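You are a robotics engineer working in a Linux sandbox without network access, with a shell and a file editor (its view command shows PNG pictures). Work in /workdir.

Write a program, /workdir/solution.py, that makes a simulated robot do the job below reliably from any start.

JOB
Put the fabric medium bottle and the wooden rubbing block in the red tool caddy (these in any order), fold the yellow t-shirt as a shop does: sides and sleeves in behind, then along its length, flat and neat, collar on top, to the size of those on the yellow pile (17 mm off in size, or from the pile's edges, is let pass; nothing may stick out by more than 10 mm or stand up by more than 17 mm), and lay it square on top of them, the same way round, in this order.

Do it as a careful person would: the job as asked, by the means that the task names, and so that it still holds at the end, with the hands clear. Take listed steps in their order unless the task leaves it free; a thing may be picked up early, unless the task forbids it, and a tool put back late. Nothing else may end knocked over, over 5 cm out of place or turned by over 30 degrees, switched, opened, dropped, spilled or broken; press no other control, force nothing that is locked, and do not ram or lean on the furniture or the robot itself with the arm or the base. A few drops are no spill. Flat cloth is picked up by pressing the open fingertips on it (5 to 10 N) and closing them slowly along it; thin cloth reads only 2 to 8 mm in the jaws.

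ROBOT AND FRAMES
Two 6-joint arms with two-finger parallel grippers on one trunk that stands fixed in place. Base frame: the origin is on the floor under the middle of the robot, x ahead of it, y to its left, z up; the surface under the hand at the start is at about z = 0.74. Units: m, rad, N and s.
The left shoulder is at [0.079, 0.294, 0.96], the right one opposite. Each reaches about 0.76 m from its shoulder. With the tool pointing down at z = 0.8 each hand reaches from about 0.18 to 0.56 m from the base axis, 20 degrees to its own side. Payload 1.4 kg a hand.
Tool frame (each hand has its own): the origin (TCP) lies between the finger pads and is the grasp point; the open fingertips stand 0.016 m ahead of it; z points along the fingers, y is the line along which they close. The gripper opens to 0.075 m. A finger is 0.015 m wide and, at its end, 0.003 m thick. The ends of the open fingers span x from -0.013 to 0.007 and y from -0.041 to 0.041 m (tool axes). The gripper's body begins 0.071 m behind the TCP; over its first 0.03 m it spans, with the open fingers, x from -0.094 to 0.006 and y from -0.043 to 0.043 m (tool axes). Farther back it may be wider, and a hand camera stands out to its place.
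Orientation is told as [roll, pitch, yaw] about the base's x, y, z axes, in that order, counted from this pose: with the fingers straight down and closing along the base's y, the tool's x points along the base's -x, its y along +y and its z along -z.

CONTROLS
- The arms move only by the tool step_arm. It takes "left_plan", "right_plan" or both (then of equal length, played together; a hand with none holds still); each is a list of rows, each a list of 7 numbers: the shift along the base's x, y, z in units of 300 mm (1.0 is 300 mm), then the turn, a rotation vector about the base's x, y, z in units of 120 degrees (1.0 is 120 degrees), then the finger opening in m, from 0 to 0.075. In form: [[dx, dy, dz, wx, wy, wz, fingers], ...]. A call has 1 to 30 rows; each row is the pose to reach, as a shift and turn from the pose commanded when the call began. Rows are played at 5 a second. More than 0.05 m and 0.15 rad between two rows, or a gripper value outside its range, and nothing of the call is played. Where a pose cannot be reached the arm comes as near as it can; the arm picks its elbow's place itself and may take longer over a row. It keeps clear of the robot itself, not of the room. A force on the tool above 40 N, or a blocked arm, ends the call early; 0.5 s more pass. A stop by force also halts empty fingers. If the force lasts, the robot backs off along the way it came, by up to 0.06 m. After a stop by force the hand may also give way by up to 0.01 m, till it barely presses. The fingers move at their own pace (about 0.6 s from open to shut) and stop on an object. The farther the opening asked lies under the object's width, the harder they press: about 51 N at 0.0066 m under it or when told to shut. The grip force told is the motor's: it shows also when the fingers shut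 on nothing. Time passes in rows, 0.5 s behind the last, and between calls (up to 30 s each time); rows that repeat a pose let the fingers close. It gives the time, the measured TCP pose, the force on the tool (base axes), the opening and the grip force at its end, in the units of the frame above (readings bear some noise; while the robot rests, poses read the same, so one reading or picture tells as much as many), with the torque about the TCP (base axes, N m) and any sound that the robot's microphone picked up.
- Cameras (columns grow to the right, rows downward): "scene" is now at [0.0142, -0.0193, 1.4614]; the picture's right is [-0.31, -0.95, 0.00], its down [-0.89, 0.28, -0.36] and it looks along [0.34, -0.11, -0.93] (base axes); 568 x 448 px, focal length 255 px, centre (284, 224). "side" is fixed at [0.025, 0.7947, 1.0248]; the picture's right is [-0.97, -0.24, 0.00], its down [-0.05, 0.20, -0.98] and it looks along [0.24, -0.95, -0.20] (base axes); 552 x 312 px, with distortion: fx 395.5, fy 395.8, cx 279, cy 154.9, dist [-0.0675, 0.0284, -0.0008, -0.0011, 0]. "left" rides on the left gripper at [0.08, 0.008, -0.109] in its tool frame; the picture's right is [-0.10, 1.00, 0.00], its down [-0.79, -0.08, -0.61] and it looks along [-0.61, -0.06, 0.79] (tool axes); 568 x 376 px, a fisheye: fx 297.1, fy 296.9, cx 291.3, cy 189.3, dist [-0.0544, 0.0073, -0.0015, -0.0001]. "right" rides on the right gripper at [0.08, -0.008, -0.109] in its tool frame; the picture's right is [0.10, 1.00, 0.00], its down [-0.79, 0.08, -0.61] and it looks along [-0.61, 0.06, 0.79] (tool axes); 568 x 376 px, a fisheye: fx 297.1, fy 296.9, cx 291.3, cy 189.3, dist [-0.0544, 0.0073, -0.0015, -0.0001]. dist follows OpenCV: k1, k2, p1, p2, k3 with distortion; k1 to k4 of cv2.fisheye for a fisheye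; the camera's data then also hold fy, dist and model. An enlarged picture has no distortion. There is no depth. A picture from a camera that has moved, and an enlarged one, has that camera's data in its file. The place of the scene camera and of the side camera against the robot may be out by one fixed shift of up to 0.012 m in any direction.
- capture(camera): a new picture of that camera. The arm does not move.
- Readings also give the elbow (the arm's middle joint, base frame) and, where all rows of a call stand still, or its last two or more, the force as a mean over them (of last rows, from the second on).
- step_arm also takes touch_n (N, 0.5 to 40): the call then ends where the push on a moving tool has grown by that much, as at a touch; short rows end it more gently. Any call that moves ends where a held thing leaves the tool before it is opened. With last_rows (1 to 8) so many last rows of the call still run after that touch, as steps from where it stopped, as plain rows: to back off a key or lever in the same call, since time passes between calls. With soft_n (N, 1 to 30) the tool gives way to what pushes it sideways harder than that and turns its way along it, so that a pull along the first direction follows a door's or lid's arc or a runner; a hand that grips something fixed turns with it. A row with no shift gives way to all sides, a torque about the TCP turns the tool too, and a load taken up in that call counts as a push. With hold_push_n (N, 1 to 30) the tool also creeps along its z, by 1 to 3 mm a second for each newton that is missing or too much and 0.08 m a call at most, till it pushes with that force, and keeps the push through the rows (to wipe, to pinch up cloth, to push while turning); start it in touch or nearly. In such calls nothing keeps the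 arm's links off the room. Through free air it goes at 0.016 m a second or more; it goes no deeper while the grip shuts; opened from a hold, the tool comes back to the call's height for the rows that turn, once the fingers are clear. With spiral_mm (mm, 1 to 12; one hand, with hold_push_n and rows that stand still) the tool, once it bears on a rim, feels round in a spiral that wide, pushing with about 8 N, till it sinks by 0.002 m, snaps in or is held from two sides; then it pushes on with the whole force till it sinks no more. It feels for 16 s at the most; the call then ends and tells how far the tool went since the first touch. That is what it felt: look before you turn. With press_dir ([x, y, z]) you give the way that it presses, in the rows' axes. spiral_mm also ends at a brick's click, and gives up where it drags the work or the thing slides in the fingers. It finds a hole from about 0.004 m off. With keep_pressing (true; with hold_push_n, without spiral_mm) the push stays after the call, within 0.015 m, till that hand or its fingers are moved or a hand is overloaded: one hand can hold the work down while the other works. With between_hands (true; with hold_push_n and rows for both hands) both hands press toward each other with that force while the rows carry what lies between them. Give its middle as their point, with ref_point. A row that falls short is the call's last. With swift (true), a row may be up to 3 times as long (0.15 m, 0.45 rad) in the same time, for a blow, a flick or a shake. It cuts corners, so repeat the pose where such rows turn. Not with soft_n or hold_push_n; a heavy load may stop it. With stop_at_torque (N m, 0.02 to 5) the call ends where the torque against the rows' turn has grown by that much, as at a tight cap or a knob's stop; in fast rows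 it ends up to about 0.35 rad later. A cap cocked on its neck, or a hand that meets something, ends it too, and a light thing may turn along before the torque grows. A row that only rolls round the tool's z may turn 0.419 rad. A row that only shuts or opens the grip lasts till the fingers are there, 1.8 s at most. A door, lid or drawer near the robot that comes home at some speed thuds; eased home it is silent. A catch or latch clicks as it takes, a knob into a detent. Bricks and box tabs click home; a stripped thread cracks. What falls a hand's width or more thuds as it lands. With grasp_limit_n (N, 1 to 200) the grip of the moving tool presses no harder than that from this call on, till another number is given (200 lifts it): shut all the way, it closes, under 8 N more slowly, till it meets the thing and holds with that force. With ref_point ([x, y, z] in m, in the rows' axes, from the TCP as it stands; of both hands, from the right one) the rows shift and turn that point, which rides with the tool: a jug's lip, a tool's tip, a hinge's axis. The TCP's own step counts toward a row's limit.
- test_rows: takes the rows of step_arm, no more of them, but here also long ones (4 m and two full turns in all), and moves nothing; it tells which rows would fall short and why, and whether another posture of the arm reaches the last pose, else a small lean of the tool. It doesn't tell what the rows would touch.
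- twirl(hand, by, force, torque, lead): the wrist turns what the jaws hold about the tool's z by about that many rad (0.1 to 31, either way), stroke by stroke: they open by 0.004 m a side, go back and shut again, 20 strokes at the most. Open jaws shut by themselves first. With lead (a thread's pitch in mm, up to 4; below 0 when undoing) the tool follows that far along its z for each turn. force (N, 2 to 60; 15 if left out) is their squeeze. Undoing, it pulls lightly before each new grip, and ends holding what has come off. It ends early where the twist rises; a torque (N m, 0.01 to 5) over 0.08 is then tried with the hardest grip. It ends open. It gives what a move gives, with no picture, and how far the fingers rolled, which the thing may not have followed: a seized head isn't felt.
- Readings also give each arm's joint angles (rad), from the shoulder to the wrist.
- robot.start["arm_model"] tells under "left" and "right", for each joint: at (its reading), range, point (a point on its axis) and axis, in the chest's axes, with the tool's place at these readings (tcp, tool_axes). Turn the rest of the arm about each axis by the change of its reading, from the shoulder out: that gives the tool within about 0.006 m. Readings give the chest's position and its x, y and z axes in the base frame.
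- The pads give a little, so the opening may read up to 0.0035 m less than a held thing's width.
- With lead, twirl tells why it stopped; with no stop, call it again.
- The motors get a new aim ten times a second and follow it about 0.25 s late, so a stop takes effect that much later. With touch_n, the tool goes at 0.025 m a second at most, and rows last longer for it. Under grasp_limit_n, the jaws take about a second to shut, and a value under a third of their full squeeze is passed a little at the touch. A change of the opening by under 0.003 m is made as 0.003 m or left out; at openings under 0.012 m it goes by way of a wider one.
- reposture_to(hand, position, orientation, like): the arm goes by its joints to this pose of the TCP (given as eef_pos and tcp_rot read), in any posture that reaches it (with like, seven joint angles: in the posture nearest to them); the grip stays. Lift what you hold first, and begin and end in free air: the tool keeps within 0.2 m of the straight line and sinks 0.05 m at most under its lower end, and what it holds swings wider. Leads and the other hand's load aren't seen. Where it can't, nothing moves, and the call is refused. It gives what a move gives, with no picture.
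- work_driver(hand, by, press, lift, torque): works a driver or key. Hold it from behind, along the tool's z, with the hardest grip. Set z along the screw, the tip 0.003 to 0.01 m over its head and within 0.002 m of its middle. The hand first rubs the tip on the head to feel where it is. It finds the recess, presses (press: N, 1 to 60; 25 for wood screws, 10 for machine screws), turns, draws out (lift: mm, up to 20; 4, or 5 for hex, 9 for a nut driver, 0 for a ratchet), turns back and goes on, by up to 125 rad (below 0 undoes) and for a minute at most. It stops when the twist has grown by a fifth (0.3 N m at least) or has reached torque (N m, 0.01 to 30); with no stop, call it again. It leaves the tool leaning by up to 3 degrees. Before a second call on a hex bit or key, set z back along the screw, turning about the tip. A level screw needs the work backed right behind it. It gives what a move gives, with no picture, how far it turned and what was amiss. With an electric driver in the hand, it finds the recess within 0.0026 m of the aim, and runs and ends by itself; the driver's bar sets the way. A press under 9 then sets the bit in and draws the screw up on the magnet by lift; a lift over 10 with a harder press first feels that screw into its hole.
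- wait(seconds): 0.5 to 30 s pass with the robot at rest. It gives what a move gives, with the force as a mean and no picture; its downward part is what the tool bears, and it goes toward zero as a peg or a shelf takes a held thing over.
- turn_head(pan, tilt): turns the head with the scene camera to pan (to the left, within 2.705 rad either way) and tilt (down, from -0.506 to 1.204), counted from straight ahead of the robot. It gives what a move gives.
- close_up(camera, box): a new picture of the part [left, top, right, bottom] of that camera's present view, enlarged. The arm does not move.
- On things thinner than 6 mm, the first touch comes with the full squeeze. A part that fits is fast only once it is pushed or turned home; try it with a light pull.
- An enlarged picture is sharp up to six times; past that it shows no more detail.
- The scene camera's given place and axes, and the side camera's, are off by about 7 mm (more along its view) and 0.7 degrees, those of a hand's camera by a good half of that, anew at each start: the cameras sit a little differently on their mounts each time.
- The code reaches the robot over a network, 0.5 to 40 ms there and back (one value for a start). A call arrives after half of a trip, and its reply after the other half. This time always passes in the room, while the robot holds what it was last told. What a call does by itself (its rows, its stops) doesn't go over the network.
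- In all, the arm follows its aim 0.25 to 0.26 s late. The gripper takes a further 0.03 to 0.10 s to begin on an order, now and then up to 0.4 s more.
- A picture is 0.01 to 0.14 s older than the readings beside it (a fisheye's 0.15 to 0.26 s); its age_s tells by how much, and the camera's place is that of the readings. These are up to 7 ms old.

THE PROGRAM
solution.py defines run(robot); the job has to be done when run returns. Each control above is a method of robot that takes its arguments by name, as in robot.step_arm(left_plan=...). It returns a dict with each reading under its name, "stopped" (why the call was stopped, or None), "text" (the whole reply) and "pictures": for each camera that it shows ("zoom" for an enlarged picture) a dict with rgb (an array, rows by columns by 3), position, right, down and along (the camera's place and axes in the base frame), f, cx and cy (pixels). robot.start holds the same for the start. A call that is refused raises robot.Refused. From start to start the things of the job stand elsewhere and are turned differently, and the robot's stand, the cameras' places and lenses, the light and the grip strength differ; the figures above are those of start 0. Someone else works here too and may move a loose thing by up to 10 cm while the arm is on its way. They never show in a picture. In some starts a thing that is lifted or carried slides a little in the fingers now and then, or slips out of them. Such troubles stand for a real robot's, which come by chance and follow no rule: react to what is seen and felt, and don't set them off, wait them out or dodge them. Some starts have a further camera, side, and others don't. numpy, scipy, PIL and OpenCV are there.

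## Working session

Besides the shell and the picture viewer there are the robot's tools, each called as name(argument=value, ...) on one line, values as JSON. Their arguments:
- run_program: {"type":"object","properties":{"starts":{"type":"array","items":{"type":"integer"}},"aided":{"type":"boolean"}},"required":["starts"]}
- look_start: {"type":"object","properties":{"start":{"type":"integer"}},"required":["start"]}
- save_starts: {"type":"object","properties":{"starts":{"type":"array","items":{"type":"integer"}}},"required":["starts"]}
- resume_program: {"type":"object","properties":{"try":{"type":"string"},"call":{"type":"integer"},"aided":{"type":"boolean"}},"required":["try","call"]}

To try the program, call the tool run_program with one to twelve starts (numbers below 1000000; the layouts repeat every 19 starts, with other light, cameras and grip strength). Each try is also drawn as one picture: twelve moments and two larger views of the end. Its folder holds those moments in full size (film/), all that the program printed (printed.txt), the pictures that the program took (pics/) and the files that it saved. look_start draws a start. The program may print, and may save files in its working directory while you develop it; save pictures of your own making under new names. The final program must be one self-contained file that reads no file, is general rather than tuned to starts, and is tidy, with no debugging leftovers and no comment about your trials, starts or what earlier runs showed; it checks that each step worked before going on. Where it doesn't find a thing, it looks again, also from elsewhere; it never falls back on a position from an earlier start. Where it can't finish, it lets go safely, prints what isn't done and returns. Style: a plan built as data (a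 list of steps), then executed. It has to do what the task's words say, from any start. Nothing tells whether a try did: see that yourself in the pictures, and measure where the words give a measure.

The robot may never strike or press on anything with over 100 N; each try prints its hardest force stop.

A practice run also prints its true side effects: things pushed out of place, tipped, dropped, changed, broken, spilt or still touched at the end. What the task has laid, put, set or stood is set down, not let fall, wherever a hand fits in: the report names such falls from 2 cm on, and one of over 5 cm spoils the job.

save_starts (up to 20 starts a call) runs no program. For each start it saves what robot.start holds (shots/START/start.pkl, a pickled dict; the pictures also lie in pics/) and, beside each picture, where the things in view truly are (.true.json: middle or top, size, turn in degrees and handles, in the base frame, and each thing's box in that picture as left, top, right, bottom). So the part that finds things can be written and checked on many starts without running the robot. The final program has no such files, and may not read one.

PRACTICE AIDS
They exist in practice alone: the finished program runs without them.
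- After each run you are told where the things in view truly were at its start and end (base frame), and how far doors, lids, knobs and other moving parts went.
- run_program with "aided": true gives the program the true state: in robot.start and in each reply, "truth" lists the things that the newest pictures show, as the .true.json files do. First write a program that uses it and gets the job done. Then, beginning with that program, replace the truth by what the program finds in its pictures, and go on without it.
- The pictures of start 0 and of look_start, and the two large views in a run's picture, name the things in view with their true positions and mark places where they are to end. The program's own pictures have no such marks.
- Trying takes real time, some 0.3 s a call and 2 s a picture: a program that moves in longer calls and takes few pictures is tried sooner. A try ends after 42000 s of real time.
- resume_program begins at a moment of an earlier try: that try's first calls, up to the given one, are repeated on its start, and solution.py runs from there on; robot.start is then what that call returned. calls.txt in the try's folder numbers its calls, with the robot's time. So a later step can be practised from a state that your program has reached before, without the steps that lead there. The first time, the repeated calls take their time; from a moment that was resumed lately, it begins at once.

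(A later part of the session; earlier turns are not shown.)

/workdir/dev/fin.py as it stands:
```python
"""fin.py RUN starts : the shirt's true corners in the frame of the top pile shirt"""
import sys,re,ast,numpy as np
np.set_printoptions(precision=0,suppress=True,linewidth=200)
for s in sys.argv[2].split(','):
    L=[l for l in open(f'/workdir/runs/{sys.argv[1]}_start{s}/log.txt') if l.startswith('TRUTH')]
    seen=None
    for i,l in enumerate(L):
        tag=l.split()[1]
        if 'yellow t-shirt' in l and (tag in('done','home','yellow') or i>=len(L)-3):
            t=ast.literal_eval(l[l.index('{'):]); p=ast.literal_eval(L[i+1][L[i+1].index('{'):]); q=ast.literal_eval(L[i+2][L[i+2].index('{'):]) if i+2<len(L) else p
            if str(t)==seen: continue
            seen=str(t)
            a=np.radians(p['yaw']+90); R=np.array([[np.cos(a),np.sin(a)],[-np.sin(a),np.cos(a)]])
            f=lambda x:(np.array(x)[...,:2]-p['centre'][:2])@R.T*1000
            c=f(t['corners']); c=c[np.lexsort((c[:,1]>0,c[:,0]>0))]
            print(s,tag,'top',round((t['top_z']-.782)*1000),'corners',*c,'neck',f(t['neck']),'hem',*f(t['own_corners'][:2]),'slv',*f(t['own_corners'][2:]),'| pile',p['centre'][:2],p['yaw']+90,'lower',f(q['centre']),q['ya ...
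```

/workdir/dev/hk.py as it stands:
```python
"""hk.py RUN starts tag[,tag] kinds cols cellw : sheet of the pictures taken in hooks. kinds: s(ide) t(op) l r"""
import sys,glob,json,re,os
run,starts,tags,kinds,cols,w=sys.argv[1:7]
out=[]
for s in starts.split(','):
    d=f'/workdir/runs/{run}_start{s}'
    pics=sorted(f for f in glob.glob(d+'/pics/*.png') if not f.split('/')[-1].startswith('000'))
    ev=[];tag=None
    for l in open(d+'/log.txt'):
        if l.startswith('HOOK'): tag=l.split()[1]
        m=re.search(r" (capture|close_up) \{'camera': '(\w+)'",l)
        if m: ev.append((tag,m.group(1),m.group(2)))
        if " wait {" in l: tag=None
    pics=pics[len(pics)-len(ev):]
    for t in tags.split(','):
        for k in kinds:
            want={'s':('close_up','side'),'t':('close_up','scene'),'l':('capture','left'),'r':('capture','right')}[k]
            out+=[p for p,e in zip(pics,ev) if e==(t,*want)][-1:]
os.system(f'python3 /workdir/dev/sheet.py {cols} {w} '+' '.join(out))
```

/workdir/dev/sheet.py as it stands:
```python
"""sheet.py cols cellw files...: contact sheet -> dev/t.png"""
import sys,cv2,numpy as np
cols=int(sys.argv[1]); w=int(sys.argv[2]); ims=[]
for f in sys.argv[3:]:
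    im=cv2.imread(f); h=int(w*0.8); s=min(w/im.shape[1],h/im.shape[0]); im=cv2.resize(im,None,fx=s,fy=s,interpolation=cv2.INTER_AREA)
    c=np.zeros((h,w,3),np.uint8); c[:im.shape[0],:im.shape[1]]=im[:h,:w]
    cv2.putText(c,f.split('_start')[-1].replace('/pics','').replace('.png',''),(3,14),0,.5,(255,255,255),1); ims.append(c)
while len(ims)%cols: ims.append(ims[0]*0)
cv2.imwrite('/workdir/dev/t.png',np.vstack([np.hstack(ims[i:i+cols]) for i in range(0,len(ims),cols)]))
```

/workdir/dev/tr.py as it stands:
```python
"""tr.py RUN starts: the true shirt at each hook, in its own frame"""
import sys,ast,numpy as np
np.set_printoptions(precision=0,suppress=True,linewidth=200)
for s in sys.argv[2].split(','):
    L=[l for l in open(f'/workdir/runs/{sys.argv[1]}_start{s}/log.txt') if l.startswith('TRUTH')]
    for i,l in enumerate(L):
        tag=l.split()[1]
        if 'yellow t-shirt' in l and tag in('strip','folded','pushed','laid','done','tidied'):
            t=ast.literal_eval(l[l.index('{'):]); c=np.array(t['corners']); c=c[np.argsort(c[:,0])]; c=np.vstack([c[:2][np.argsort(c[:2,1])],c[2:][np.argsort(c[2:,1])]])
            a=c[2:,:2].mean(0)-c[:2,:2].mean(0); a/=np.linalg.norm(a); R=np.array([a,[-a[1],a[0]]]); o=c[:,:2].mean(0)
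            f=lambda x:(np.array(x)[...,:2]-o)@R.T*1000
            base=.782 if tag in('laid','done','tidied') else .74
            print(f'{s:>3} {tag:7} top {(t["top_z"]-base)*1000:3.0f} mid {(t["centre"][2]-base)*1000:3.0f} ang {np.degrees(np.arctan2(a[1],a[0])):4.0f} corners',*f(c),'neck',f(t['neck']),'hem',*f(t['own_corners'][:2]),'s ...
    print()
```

```bash
cd /workdir; python3 dev/tr.py 036 10,7,28,40,4 | cut -c1-170; python3 dev/fin.py 036 10,7,28,40 | cut -c1-200; python3 dev/hk.py 036 10,7,28,40,4 top,folded,done st 4 470
```

```text
 10 strip   top  20 mid   7 ang   -5 corners [-211.  -83.] [-210.   83.] [213. -87.] [207.  87.] neck [217.  -1.] hem [-210.   25.] [-206.  -11.] slv [130.  67.] [140. -6
 10 folded  top  39 mid  15 ang   -0 corners [-99. -85.] [-105.   85.] [ 99. -87.] [105.  87.] neck [108.   0.] hem [-45.  36.] [-47.   2.] slv [26. 66.] [ 29. -53.]
 10 pushed  top  38 mid  14 ang    1 corners [-100.  -86.] [-107.   86.] [101. -87.] [106.  87.] neck [109.   0.] hem [-49.  34.] [-49.   2.] slv [27. 67.] [ 31. -51.]
 10 done    top  31 mid  10 ang    3 corners [-101.  -84.] [-107.   84.] [102. -88.] [106.  88.] neck [110.  -2.] hem [85. 25.] [ 93. -24.] slv [47. 61.] [ 33. -55.]

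  7 strip   top  24 mid   7 ang   -4 corners [-216.  -89.] [-207.   89.] [217. -80.] [206.  80.] neck [214.  -9.] hem [-209.   27.] [-215.  -27.] slv [119.  74.] [132. -6
  7 folded  top  37 mid  14 ang   -6 corners [-101.  -82.] [-112.   82.] [105. -83.] [108.  83.] neck [110.  -7.] hem [-54.  22.] [-58. -27.] slv [19. 78.] [ 27. -60.]
  7 pushed  top  35 mid  13 ang    1 corners [-102.  -82.] [-115.   82.] [106. -83.] [111.  83.] neck [114.  -7.] hem [-59.  23.] [-61. -27.] slv [23. 80.] [ 29. -59.]
  7 done    top  31 mid  10 ang    1 corners [-106.  -83.] [-102.   83.] [108. -84.] [101.  84.] neck [107.  -5.] hem [85. 22.] [ 90. -30.] slv [29. 68.] [ 30. -65.]

 28 strip   top  29 mid   7 ang   -5 corners [-209.  -83.] [-209.   83.] [219. -79.] [199.  79.] neck [214.  -8.] hem [-209.   49.] [-204.   -0.] slv [129.  76.] [130. -5
 28 folded  top  40 mid  14 ang   -7 corners [-106.  -85.] [-105.   85.] [113. -83.] [98. 83.] neck [110. -15.] hem [-28.  38.] [-9.  3.] slv [29. 68.] [ 25. -57.]
 28 pushed  top  39 mid  14 ang   -1 corners [-102.  -85.] [-107.   85.] [109. -87.] [100.  87.] neck [112. -12.] hem [-27.  39.] [-6.  6.] slv [30. 72.] [ 29. -53.]
 28 done    top  30 mid  11 ang   -5 corners [-105.  -79.] [-101.   79.] [112. -91.] [95. 91.] neck [111.  -5.] hem [90. 35.] [ 95. -25.] slv [40. 60.] [ 32. -54.]

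 40 strip   top  23 mid   6 ang   -7 corners [-209.  -87.] [-213.   87.] [218. -79.] [204.  79.] neck [215.   1.] hem [-216.   39.] [-206.  -14.] slv [128.  70.] [124. -6
 40 folded  top  42 mid  15 ang   -7 corners [-91. -88.] [-104.   88.] [101. -81.] [94. 81.] neck [104.   4.] hem [-76.  22.] [-58. -33.] slv [14. 70.] [ 16. -61.]
 40 pushed  top  43 mid  14 ang    2 corners [-95. -88.] [-107.   88.] [106. -79.] [96. 79.] neck [105.   1.] hem [-81.  21.] [-62. -34.] slv [16. 69.] [ 14. -62.]
 40 done    top  32 mid  10 ang   -4 corners [-90. -88.] [-108.   88.] [ 97. -92.] [102.  92.] neck [99. 28.] hem [101.  36.] [103. -28.] slv [32. 70.] [ 21. -49.]

  4 strip   top  22 mid   7 ang   -5 corners [-210.  -86.] [-210.   86.] [215. -84.] [204.  84.] neck [215.  -6.] hem [-211.   21.] [-211.  -25.] slv [124.  68.] [129. -7
  4 folded  top  39 mid  12 ang   -9 corners [-97. -83.] [-121.   83.] [112. -84.] [106.  84.] neck [115.  -4.] hem [-57.  37.] [-52.  -8.] slv [26. 66.] [ 29. -68.]
  4 pushed  top  42 mid  13 ang   13 corners [-91. -93.] [-129.   93.] [115. -84.] [106.  84.] neck [117.  -3.] hem [-87.  37.] [-75.  -6.] slv [27. 68.] [ 36. -66.]

10 done top 31 corners [-114.  -94.] [-128.   73.] [ 89. -89.] [85. 87.] neck [93. -3.] hem [67. 23.] [ 77. -25.] slv [27. 57.] [ 18. -59.] | pile [0.35, -0.08] 0.0 lower [10.  1.] -3.0
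10 home top 31 corners [-115.  -94.] [-127.   74.] [ 89. -89.] [86. 88.] neck [94. -3.] hem [67. 23.] [ 77. -25.] slv [27. 57.] [ 18. -59.] | pile [0.354, -0.32] 3.0 lower [10.  2.] -3.0
10 home top 31 corners [-113.  -94.] [-127.   74.] [ 91. -88.] [86. 89.] neck [94. -2.] hem [67. 24.] [ 78. -24.] slv [27. 58.] [ 19. -59.] | pile [0.359, -0.449] 3.0 lower [12.  2.] -3.0
10 home top 31 corners [-114.  -94.] [-121.   80.] [ 89. -89.] [86. 88.] neck [94. -3.] hem [67. 23.] [ 77. -25.] slv [27. 57.] [ 18. -59.] | pile [0.366, -0.537] 3.0 lower [9. 5.] -4.0
7 done top 31 corners [-121.  -87.] [-126.   79.] [ 93. -77.] [77. 91.] neck [88.  2.] hem [64. 28.] [ 72. -24.] slv [ 6. 71.] [ 14. -62.] | pile [0.354, -0.076] -2.0 lower [10.  0.] -2.0
7 home top 31 corners [-122.  -86.] [-124.   81.] [ 93. -76.] [78. 91.] neck [89.  2.] hem [65. 28.] [ 72. -24.] slv [ 6. 72.] [ 14. -61.] | pile [0.393, -0.312] 17.0 lower [12.  7.] -3.0
7 home top 31 corners [-122.  -88.] [-125.   81.] [ 92. -77.] [78. 91.] neck [88.  2.] hem [64. 28.] [ 71. -24.] slv [ 6. 71.] [ 14. -61.] | pile [0.443, -0.483] 12.0 lower [15. 15.] 1.0
7 home top 31 corners [-121.  -88.] [-125.   80.] [ 92. -77.] [77. 90.] neck [88.  2.] hem [64. 28.] [ 71. -25.] slv [ 6. 71.] [ 14. -62.] | pile [0.459, -0.575] -1.0 lower [13. 10.] 1.0
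28 done top 30 corners [-117.  -80.] [-117.   79.] [100. -86.] [79. 95.] neck [97. -1.] hem [75. 39.] [ 82. -21.] slv [25. 63.] [ 19. -51.] | pile [0.362, -0.068] -6.0 lower [10. -2.] -2.0
28 home top 30 corners [-118.  -79.] [-116.   81.] [ 99. -88.] [79. 94.] neck [97. -1.] hem [75. 39.] [ 81. -21.] slv [25. 62.] [ 19. -51.] | pile [0.406, -0.305] 18.0 lower [12.  5.] -2.0
28 home top 30 corners [-118.  -79.] [-116.   82.] [ 98. -88.] [79. 94.] neck [97. -2.] hem [75. 38.] [ 81. -22.] slv [25. 62.] [ 18. -51.] | pile [0.473, -0.498] 15.0 lower [13.  8.] 1.0
28 home top 30 corners [-118.  -80.] [-116.   80.] [ 99. -88.] [78. 94.] neck [97. -1.] hem [75. 38.] [ 81. -21.] slv [24. 62.] [ 19. -52.] | pile [0.491, -0.586] 2.0 lower [13. 11.] 3.0
40 done top 32 corners [-112.  -88.] [-110.   89.] [  73. -114.] [99. 70.] neck [89.  6.] hem [93. 14.] [ 87. -50.] slv [27. 55.] [  3. -62.] | pile [0.335, -0.147] 2.0 lower [10.  4.] -3.0
40 home top 32 corners [-112.  -88.] [-109.   89.] [  72. -115.] [100.  68.] neck [90.  5.] hem [93. 13.] [ 87. -51.] slv [27. 54.] [  2. -63.] | pile [0.359, -0.389] 9.0 lower [13.  7.] -3.0
40 home top 31 corners [-112.  -89.] [-111.   89.] [  73. -113.] [99. 70.] neck [89.  7.] hem [92. 14.] [ 87. -50.] slv [26. 54.] [  2. -63.] | pile [0.367, -0.473] 10.0 lower [14. 12.] -2.0
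40 home top 31 corners [-112.  -87.] [-109.   90.] [  72. -114.] [100.  69.] neck [90.  5.] hem [93. 13.] [ 86. -50.] slv [27. 54.] [  2. -62.] | pile [0.374, -0.526] 14.0 lower [15. 12.] -3.0
40 home top 31 corners [-113.  -88.] [-109.   90.] [  72. -114.] [100.  68.] neck [90.  5.] hem [94. 14.] [ 87. -50.] slv [27. 54.] [  3. -63.] | pile [0.382, -0.564] 18.0 lower [15. 10.] -3.0
```

View /workdir/dev/t.png

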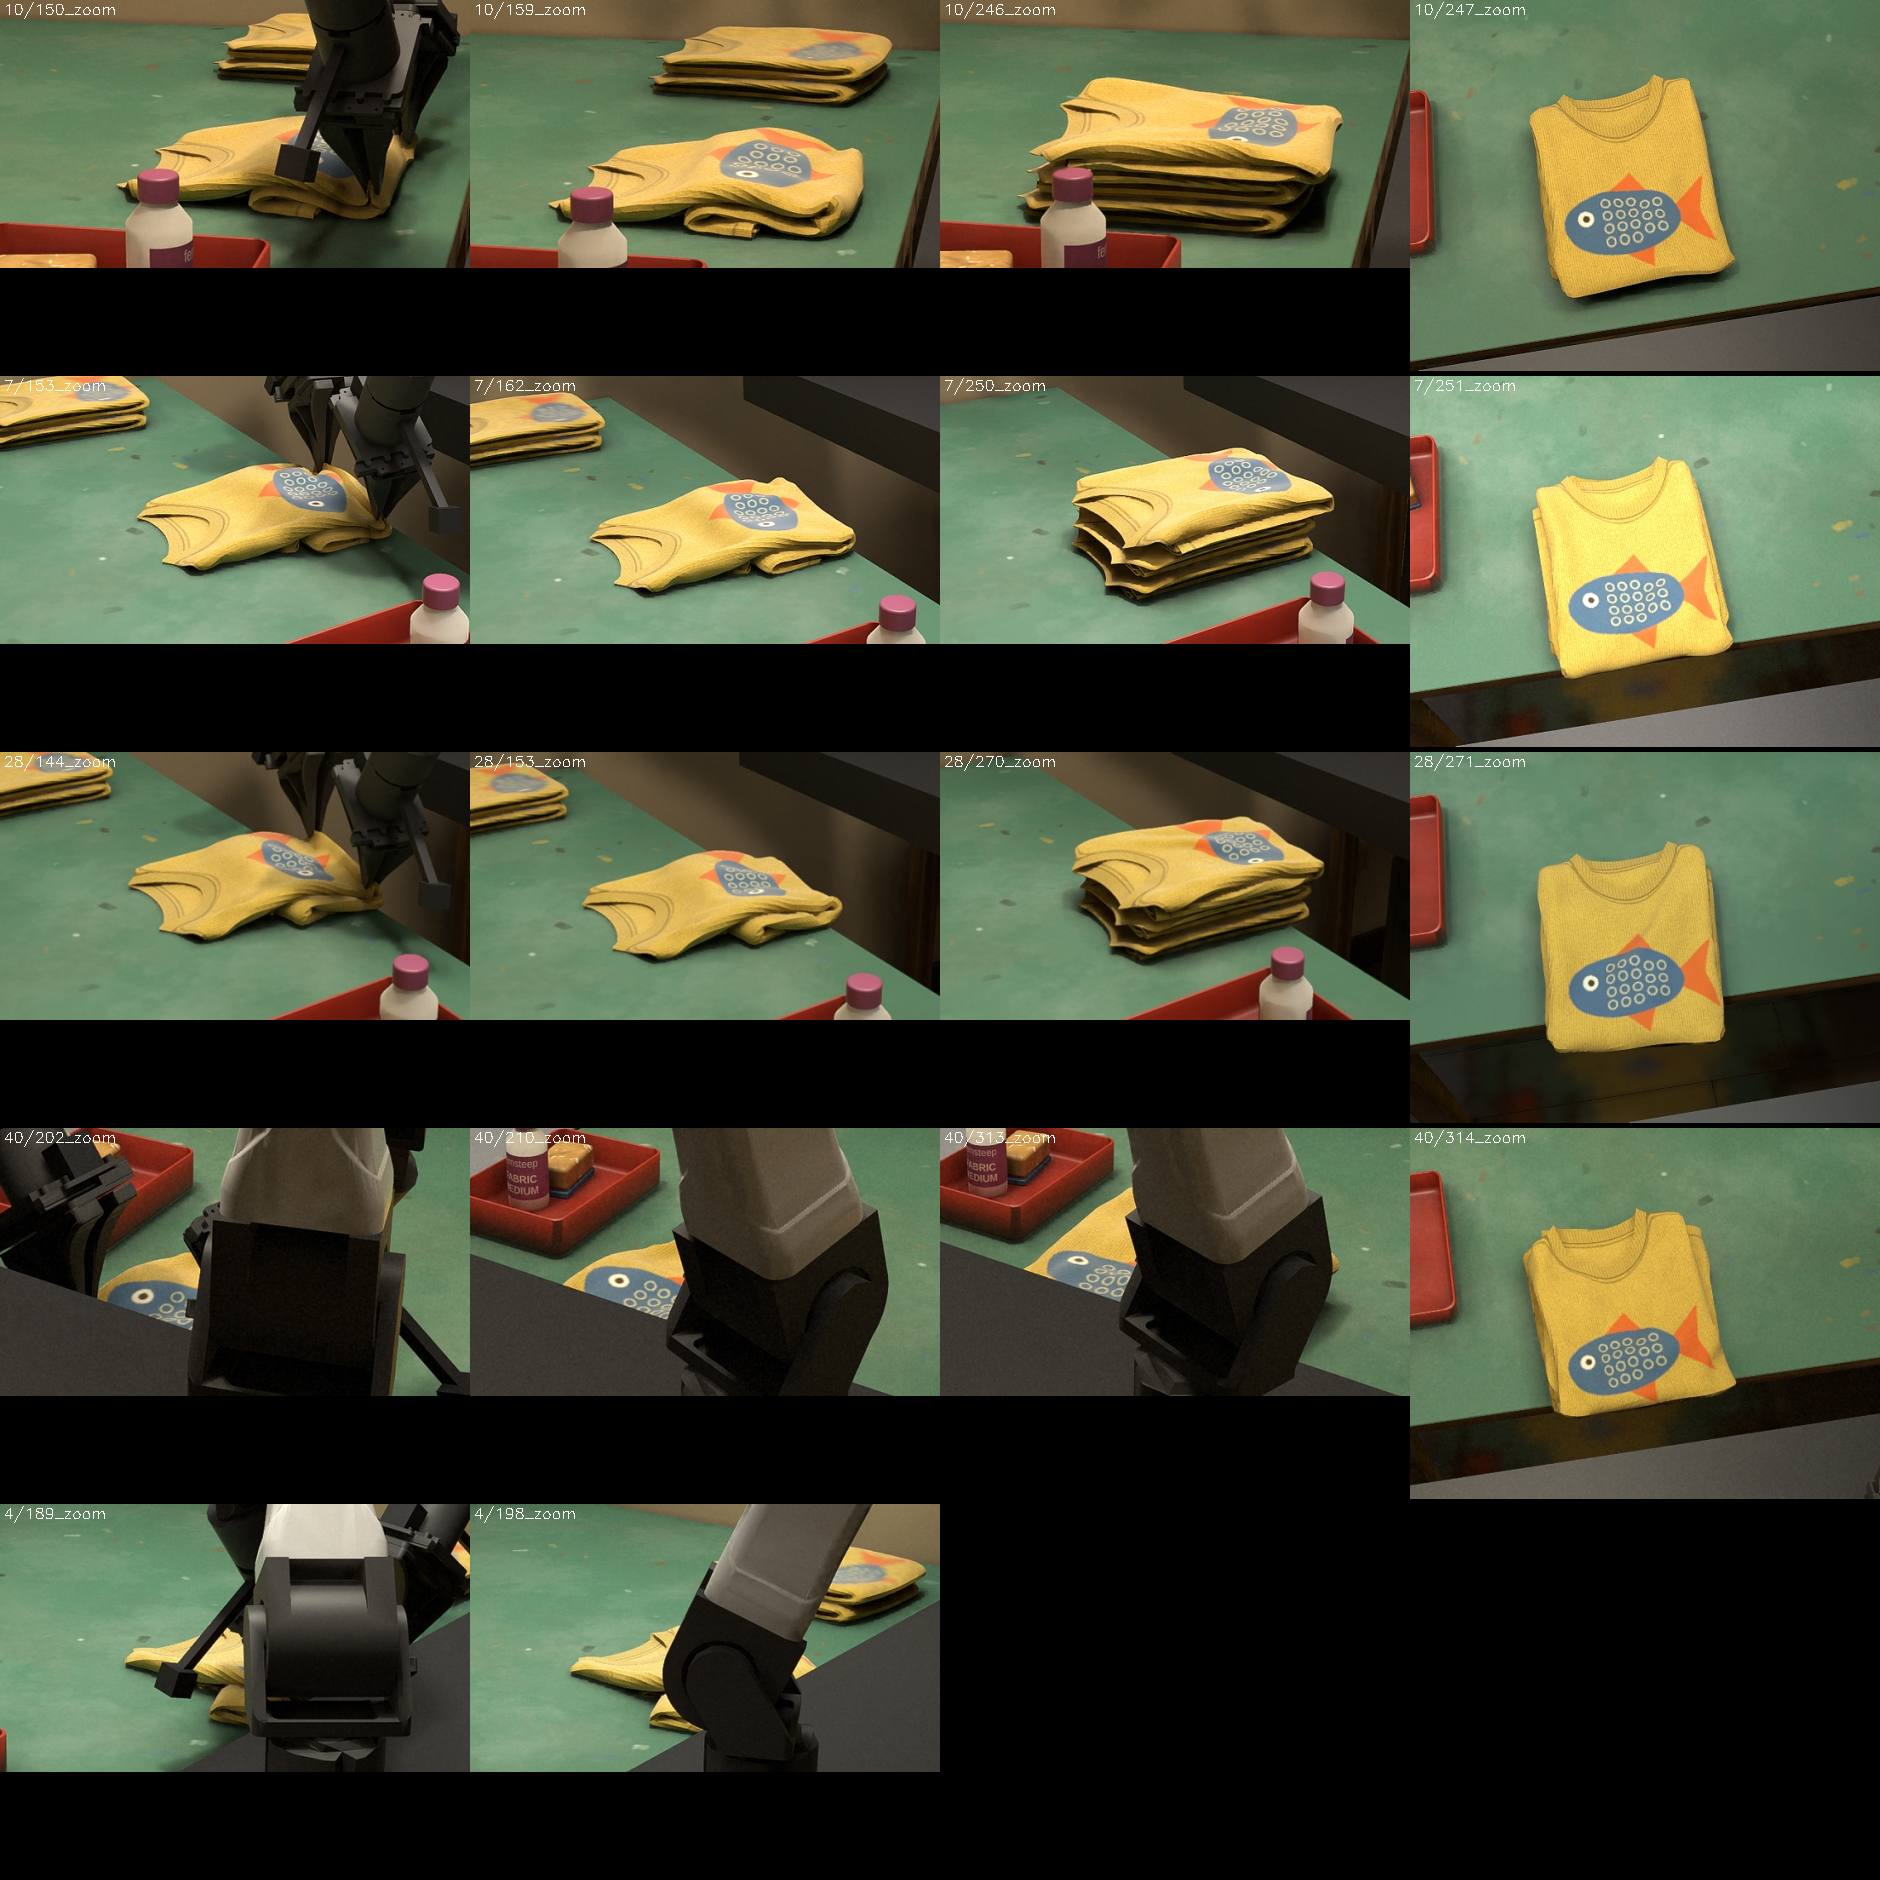

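```bash
cd /workdir; wc -l src/*.py; cat src/g_run.py; cat solution.py
```

```text
  104 src/a_head.py
  200 src/b_view.py
  112 src/c_find.py
  275 src/d_arms.py
  292 src/e_job.py
  478 src/f_fold.py
   27 src/g_run.py
 1488 total

# ---------------------------------------------------------------- the plan

PLAN = [
    ("look over the table", survey),
    ("put the bottle in the caddy", put_in_caddy, BOTTLE),
    ("put the block in the caddy", put_in_caddy, BLOCK),
    ("take the shirt by the hem", take_hem),
    ("take the shirt by the shoulder", take_shoulder),
    ("fold the sides and sleeves in behind", fold_sides),
    ("fold the shirt along its length", fold_length),
    ("slide the shirt outward", push_shirt_out),
    ("draw the pile within reach of both hands", fetch_pile),
    ("lay the shirt on the pile", lay_on_pile),
    ("slide the pile back to its place", return_pile),
]


def run(robot):
    job = Job(robot)
    for number, (name, action, *arguments) in enumerate(PLAN):
        try:
            action(job, *arguments)
        except (Trouble, robot.Refused) as trouble:
            print(f"Stopped: {trouble}. Not done: " + "; ".join(step[0] for step in PLAN[number:]) + ".")
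            return
    print("Done.")
import sys; sys.path.insert(0,'/workdir/dev')
from harness import *
def side(spy,pts):
    if 'sv' not in spy.__dict__:
        try: spy.sv=M.View(spy.capture(camera='side')['pictures']['side'])
        except spy.Refused: spy.sv=None
    if spy.sv is None: return
    px=spy.sv.project(np.array(pts)); lo=np.maximum(px.min(0),0).astype(int); hi=np.minimum(px.max(0),(552,312)).astype(int)
    spy.close_up(camera='side',box=[*lo.tolist(),*hi.tolist()])
def hook(job,tag):
    spy=job.robot; log('HOOK',tag)
    if tag=='strip': side(spy,[(.2,-.04,.72),(.75,-.04,.72),(.2,-.2,.85)])
    elif tag=='top':
        x,y=job.arms.aim['left'].tip[:2]
        side(spy,[(x-.06,y+.05,.73),(x+.28,y+.05,.73),(x-.06,y-.15,.86),(x+.28,y-.15,.86)])
    else:
        x,y=job.pile.origin if tag in('laid','done','home','over') else job.shirt.at((-.115,0))
        d=.28 if tag=='over' else .16
        side(spy,[(x-.16,y+.1,.73),(x+d,y+.1,.73),(x-.16,y-.1,.88),(x+d,y-.1,.88)])
        if tag in('done',): job.look((x-.17,x+.17,y-.17,y+.17))
    spy.wait(seconds=.5); truth(spy,tag)
M.Job.hook=hook
if START in (12,28):
    M.RISING=[(-0.03,0.08),(0.0,0.13)]; M.TUCKING=[(0.1,0.13),(0.05,0.08),(0.02,0.04),(0.0,0.018)]
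def run(robot):
    drive(robot)
```

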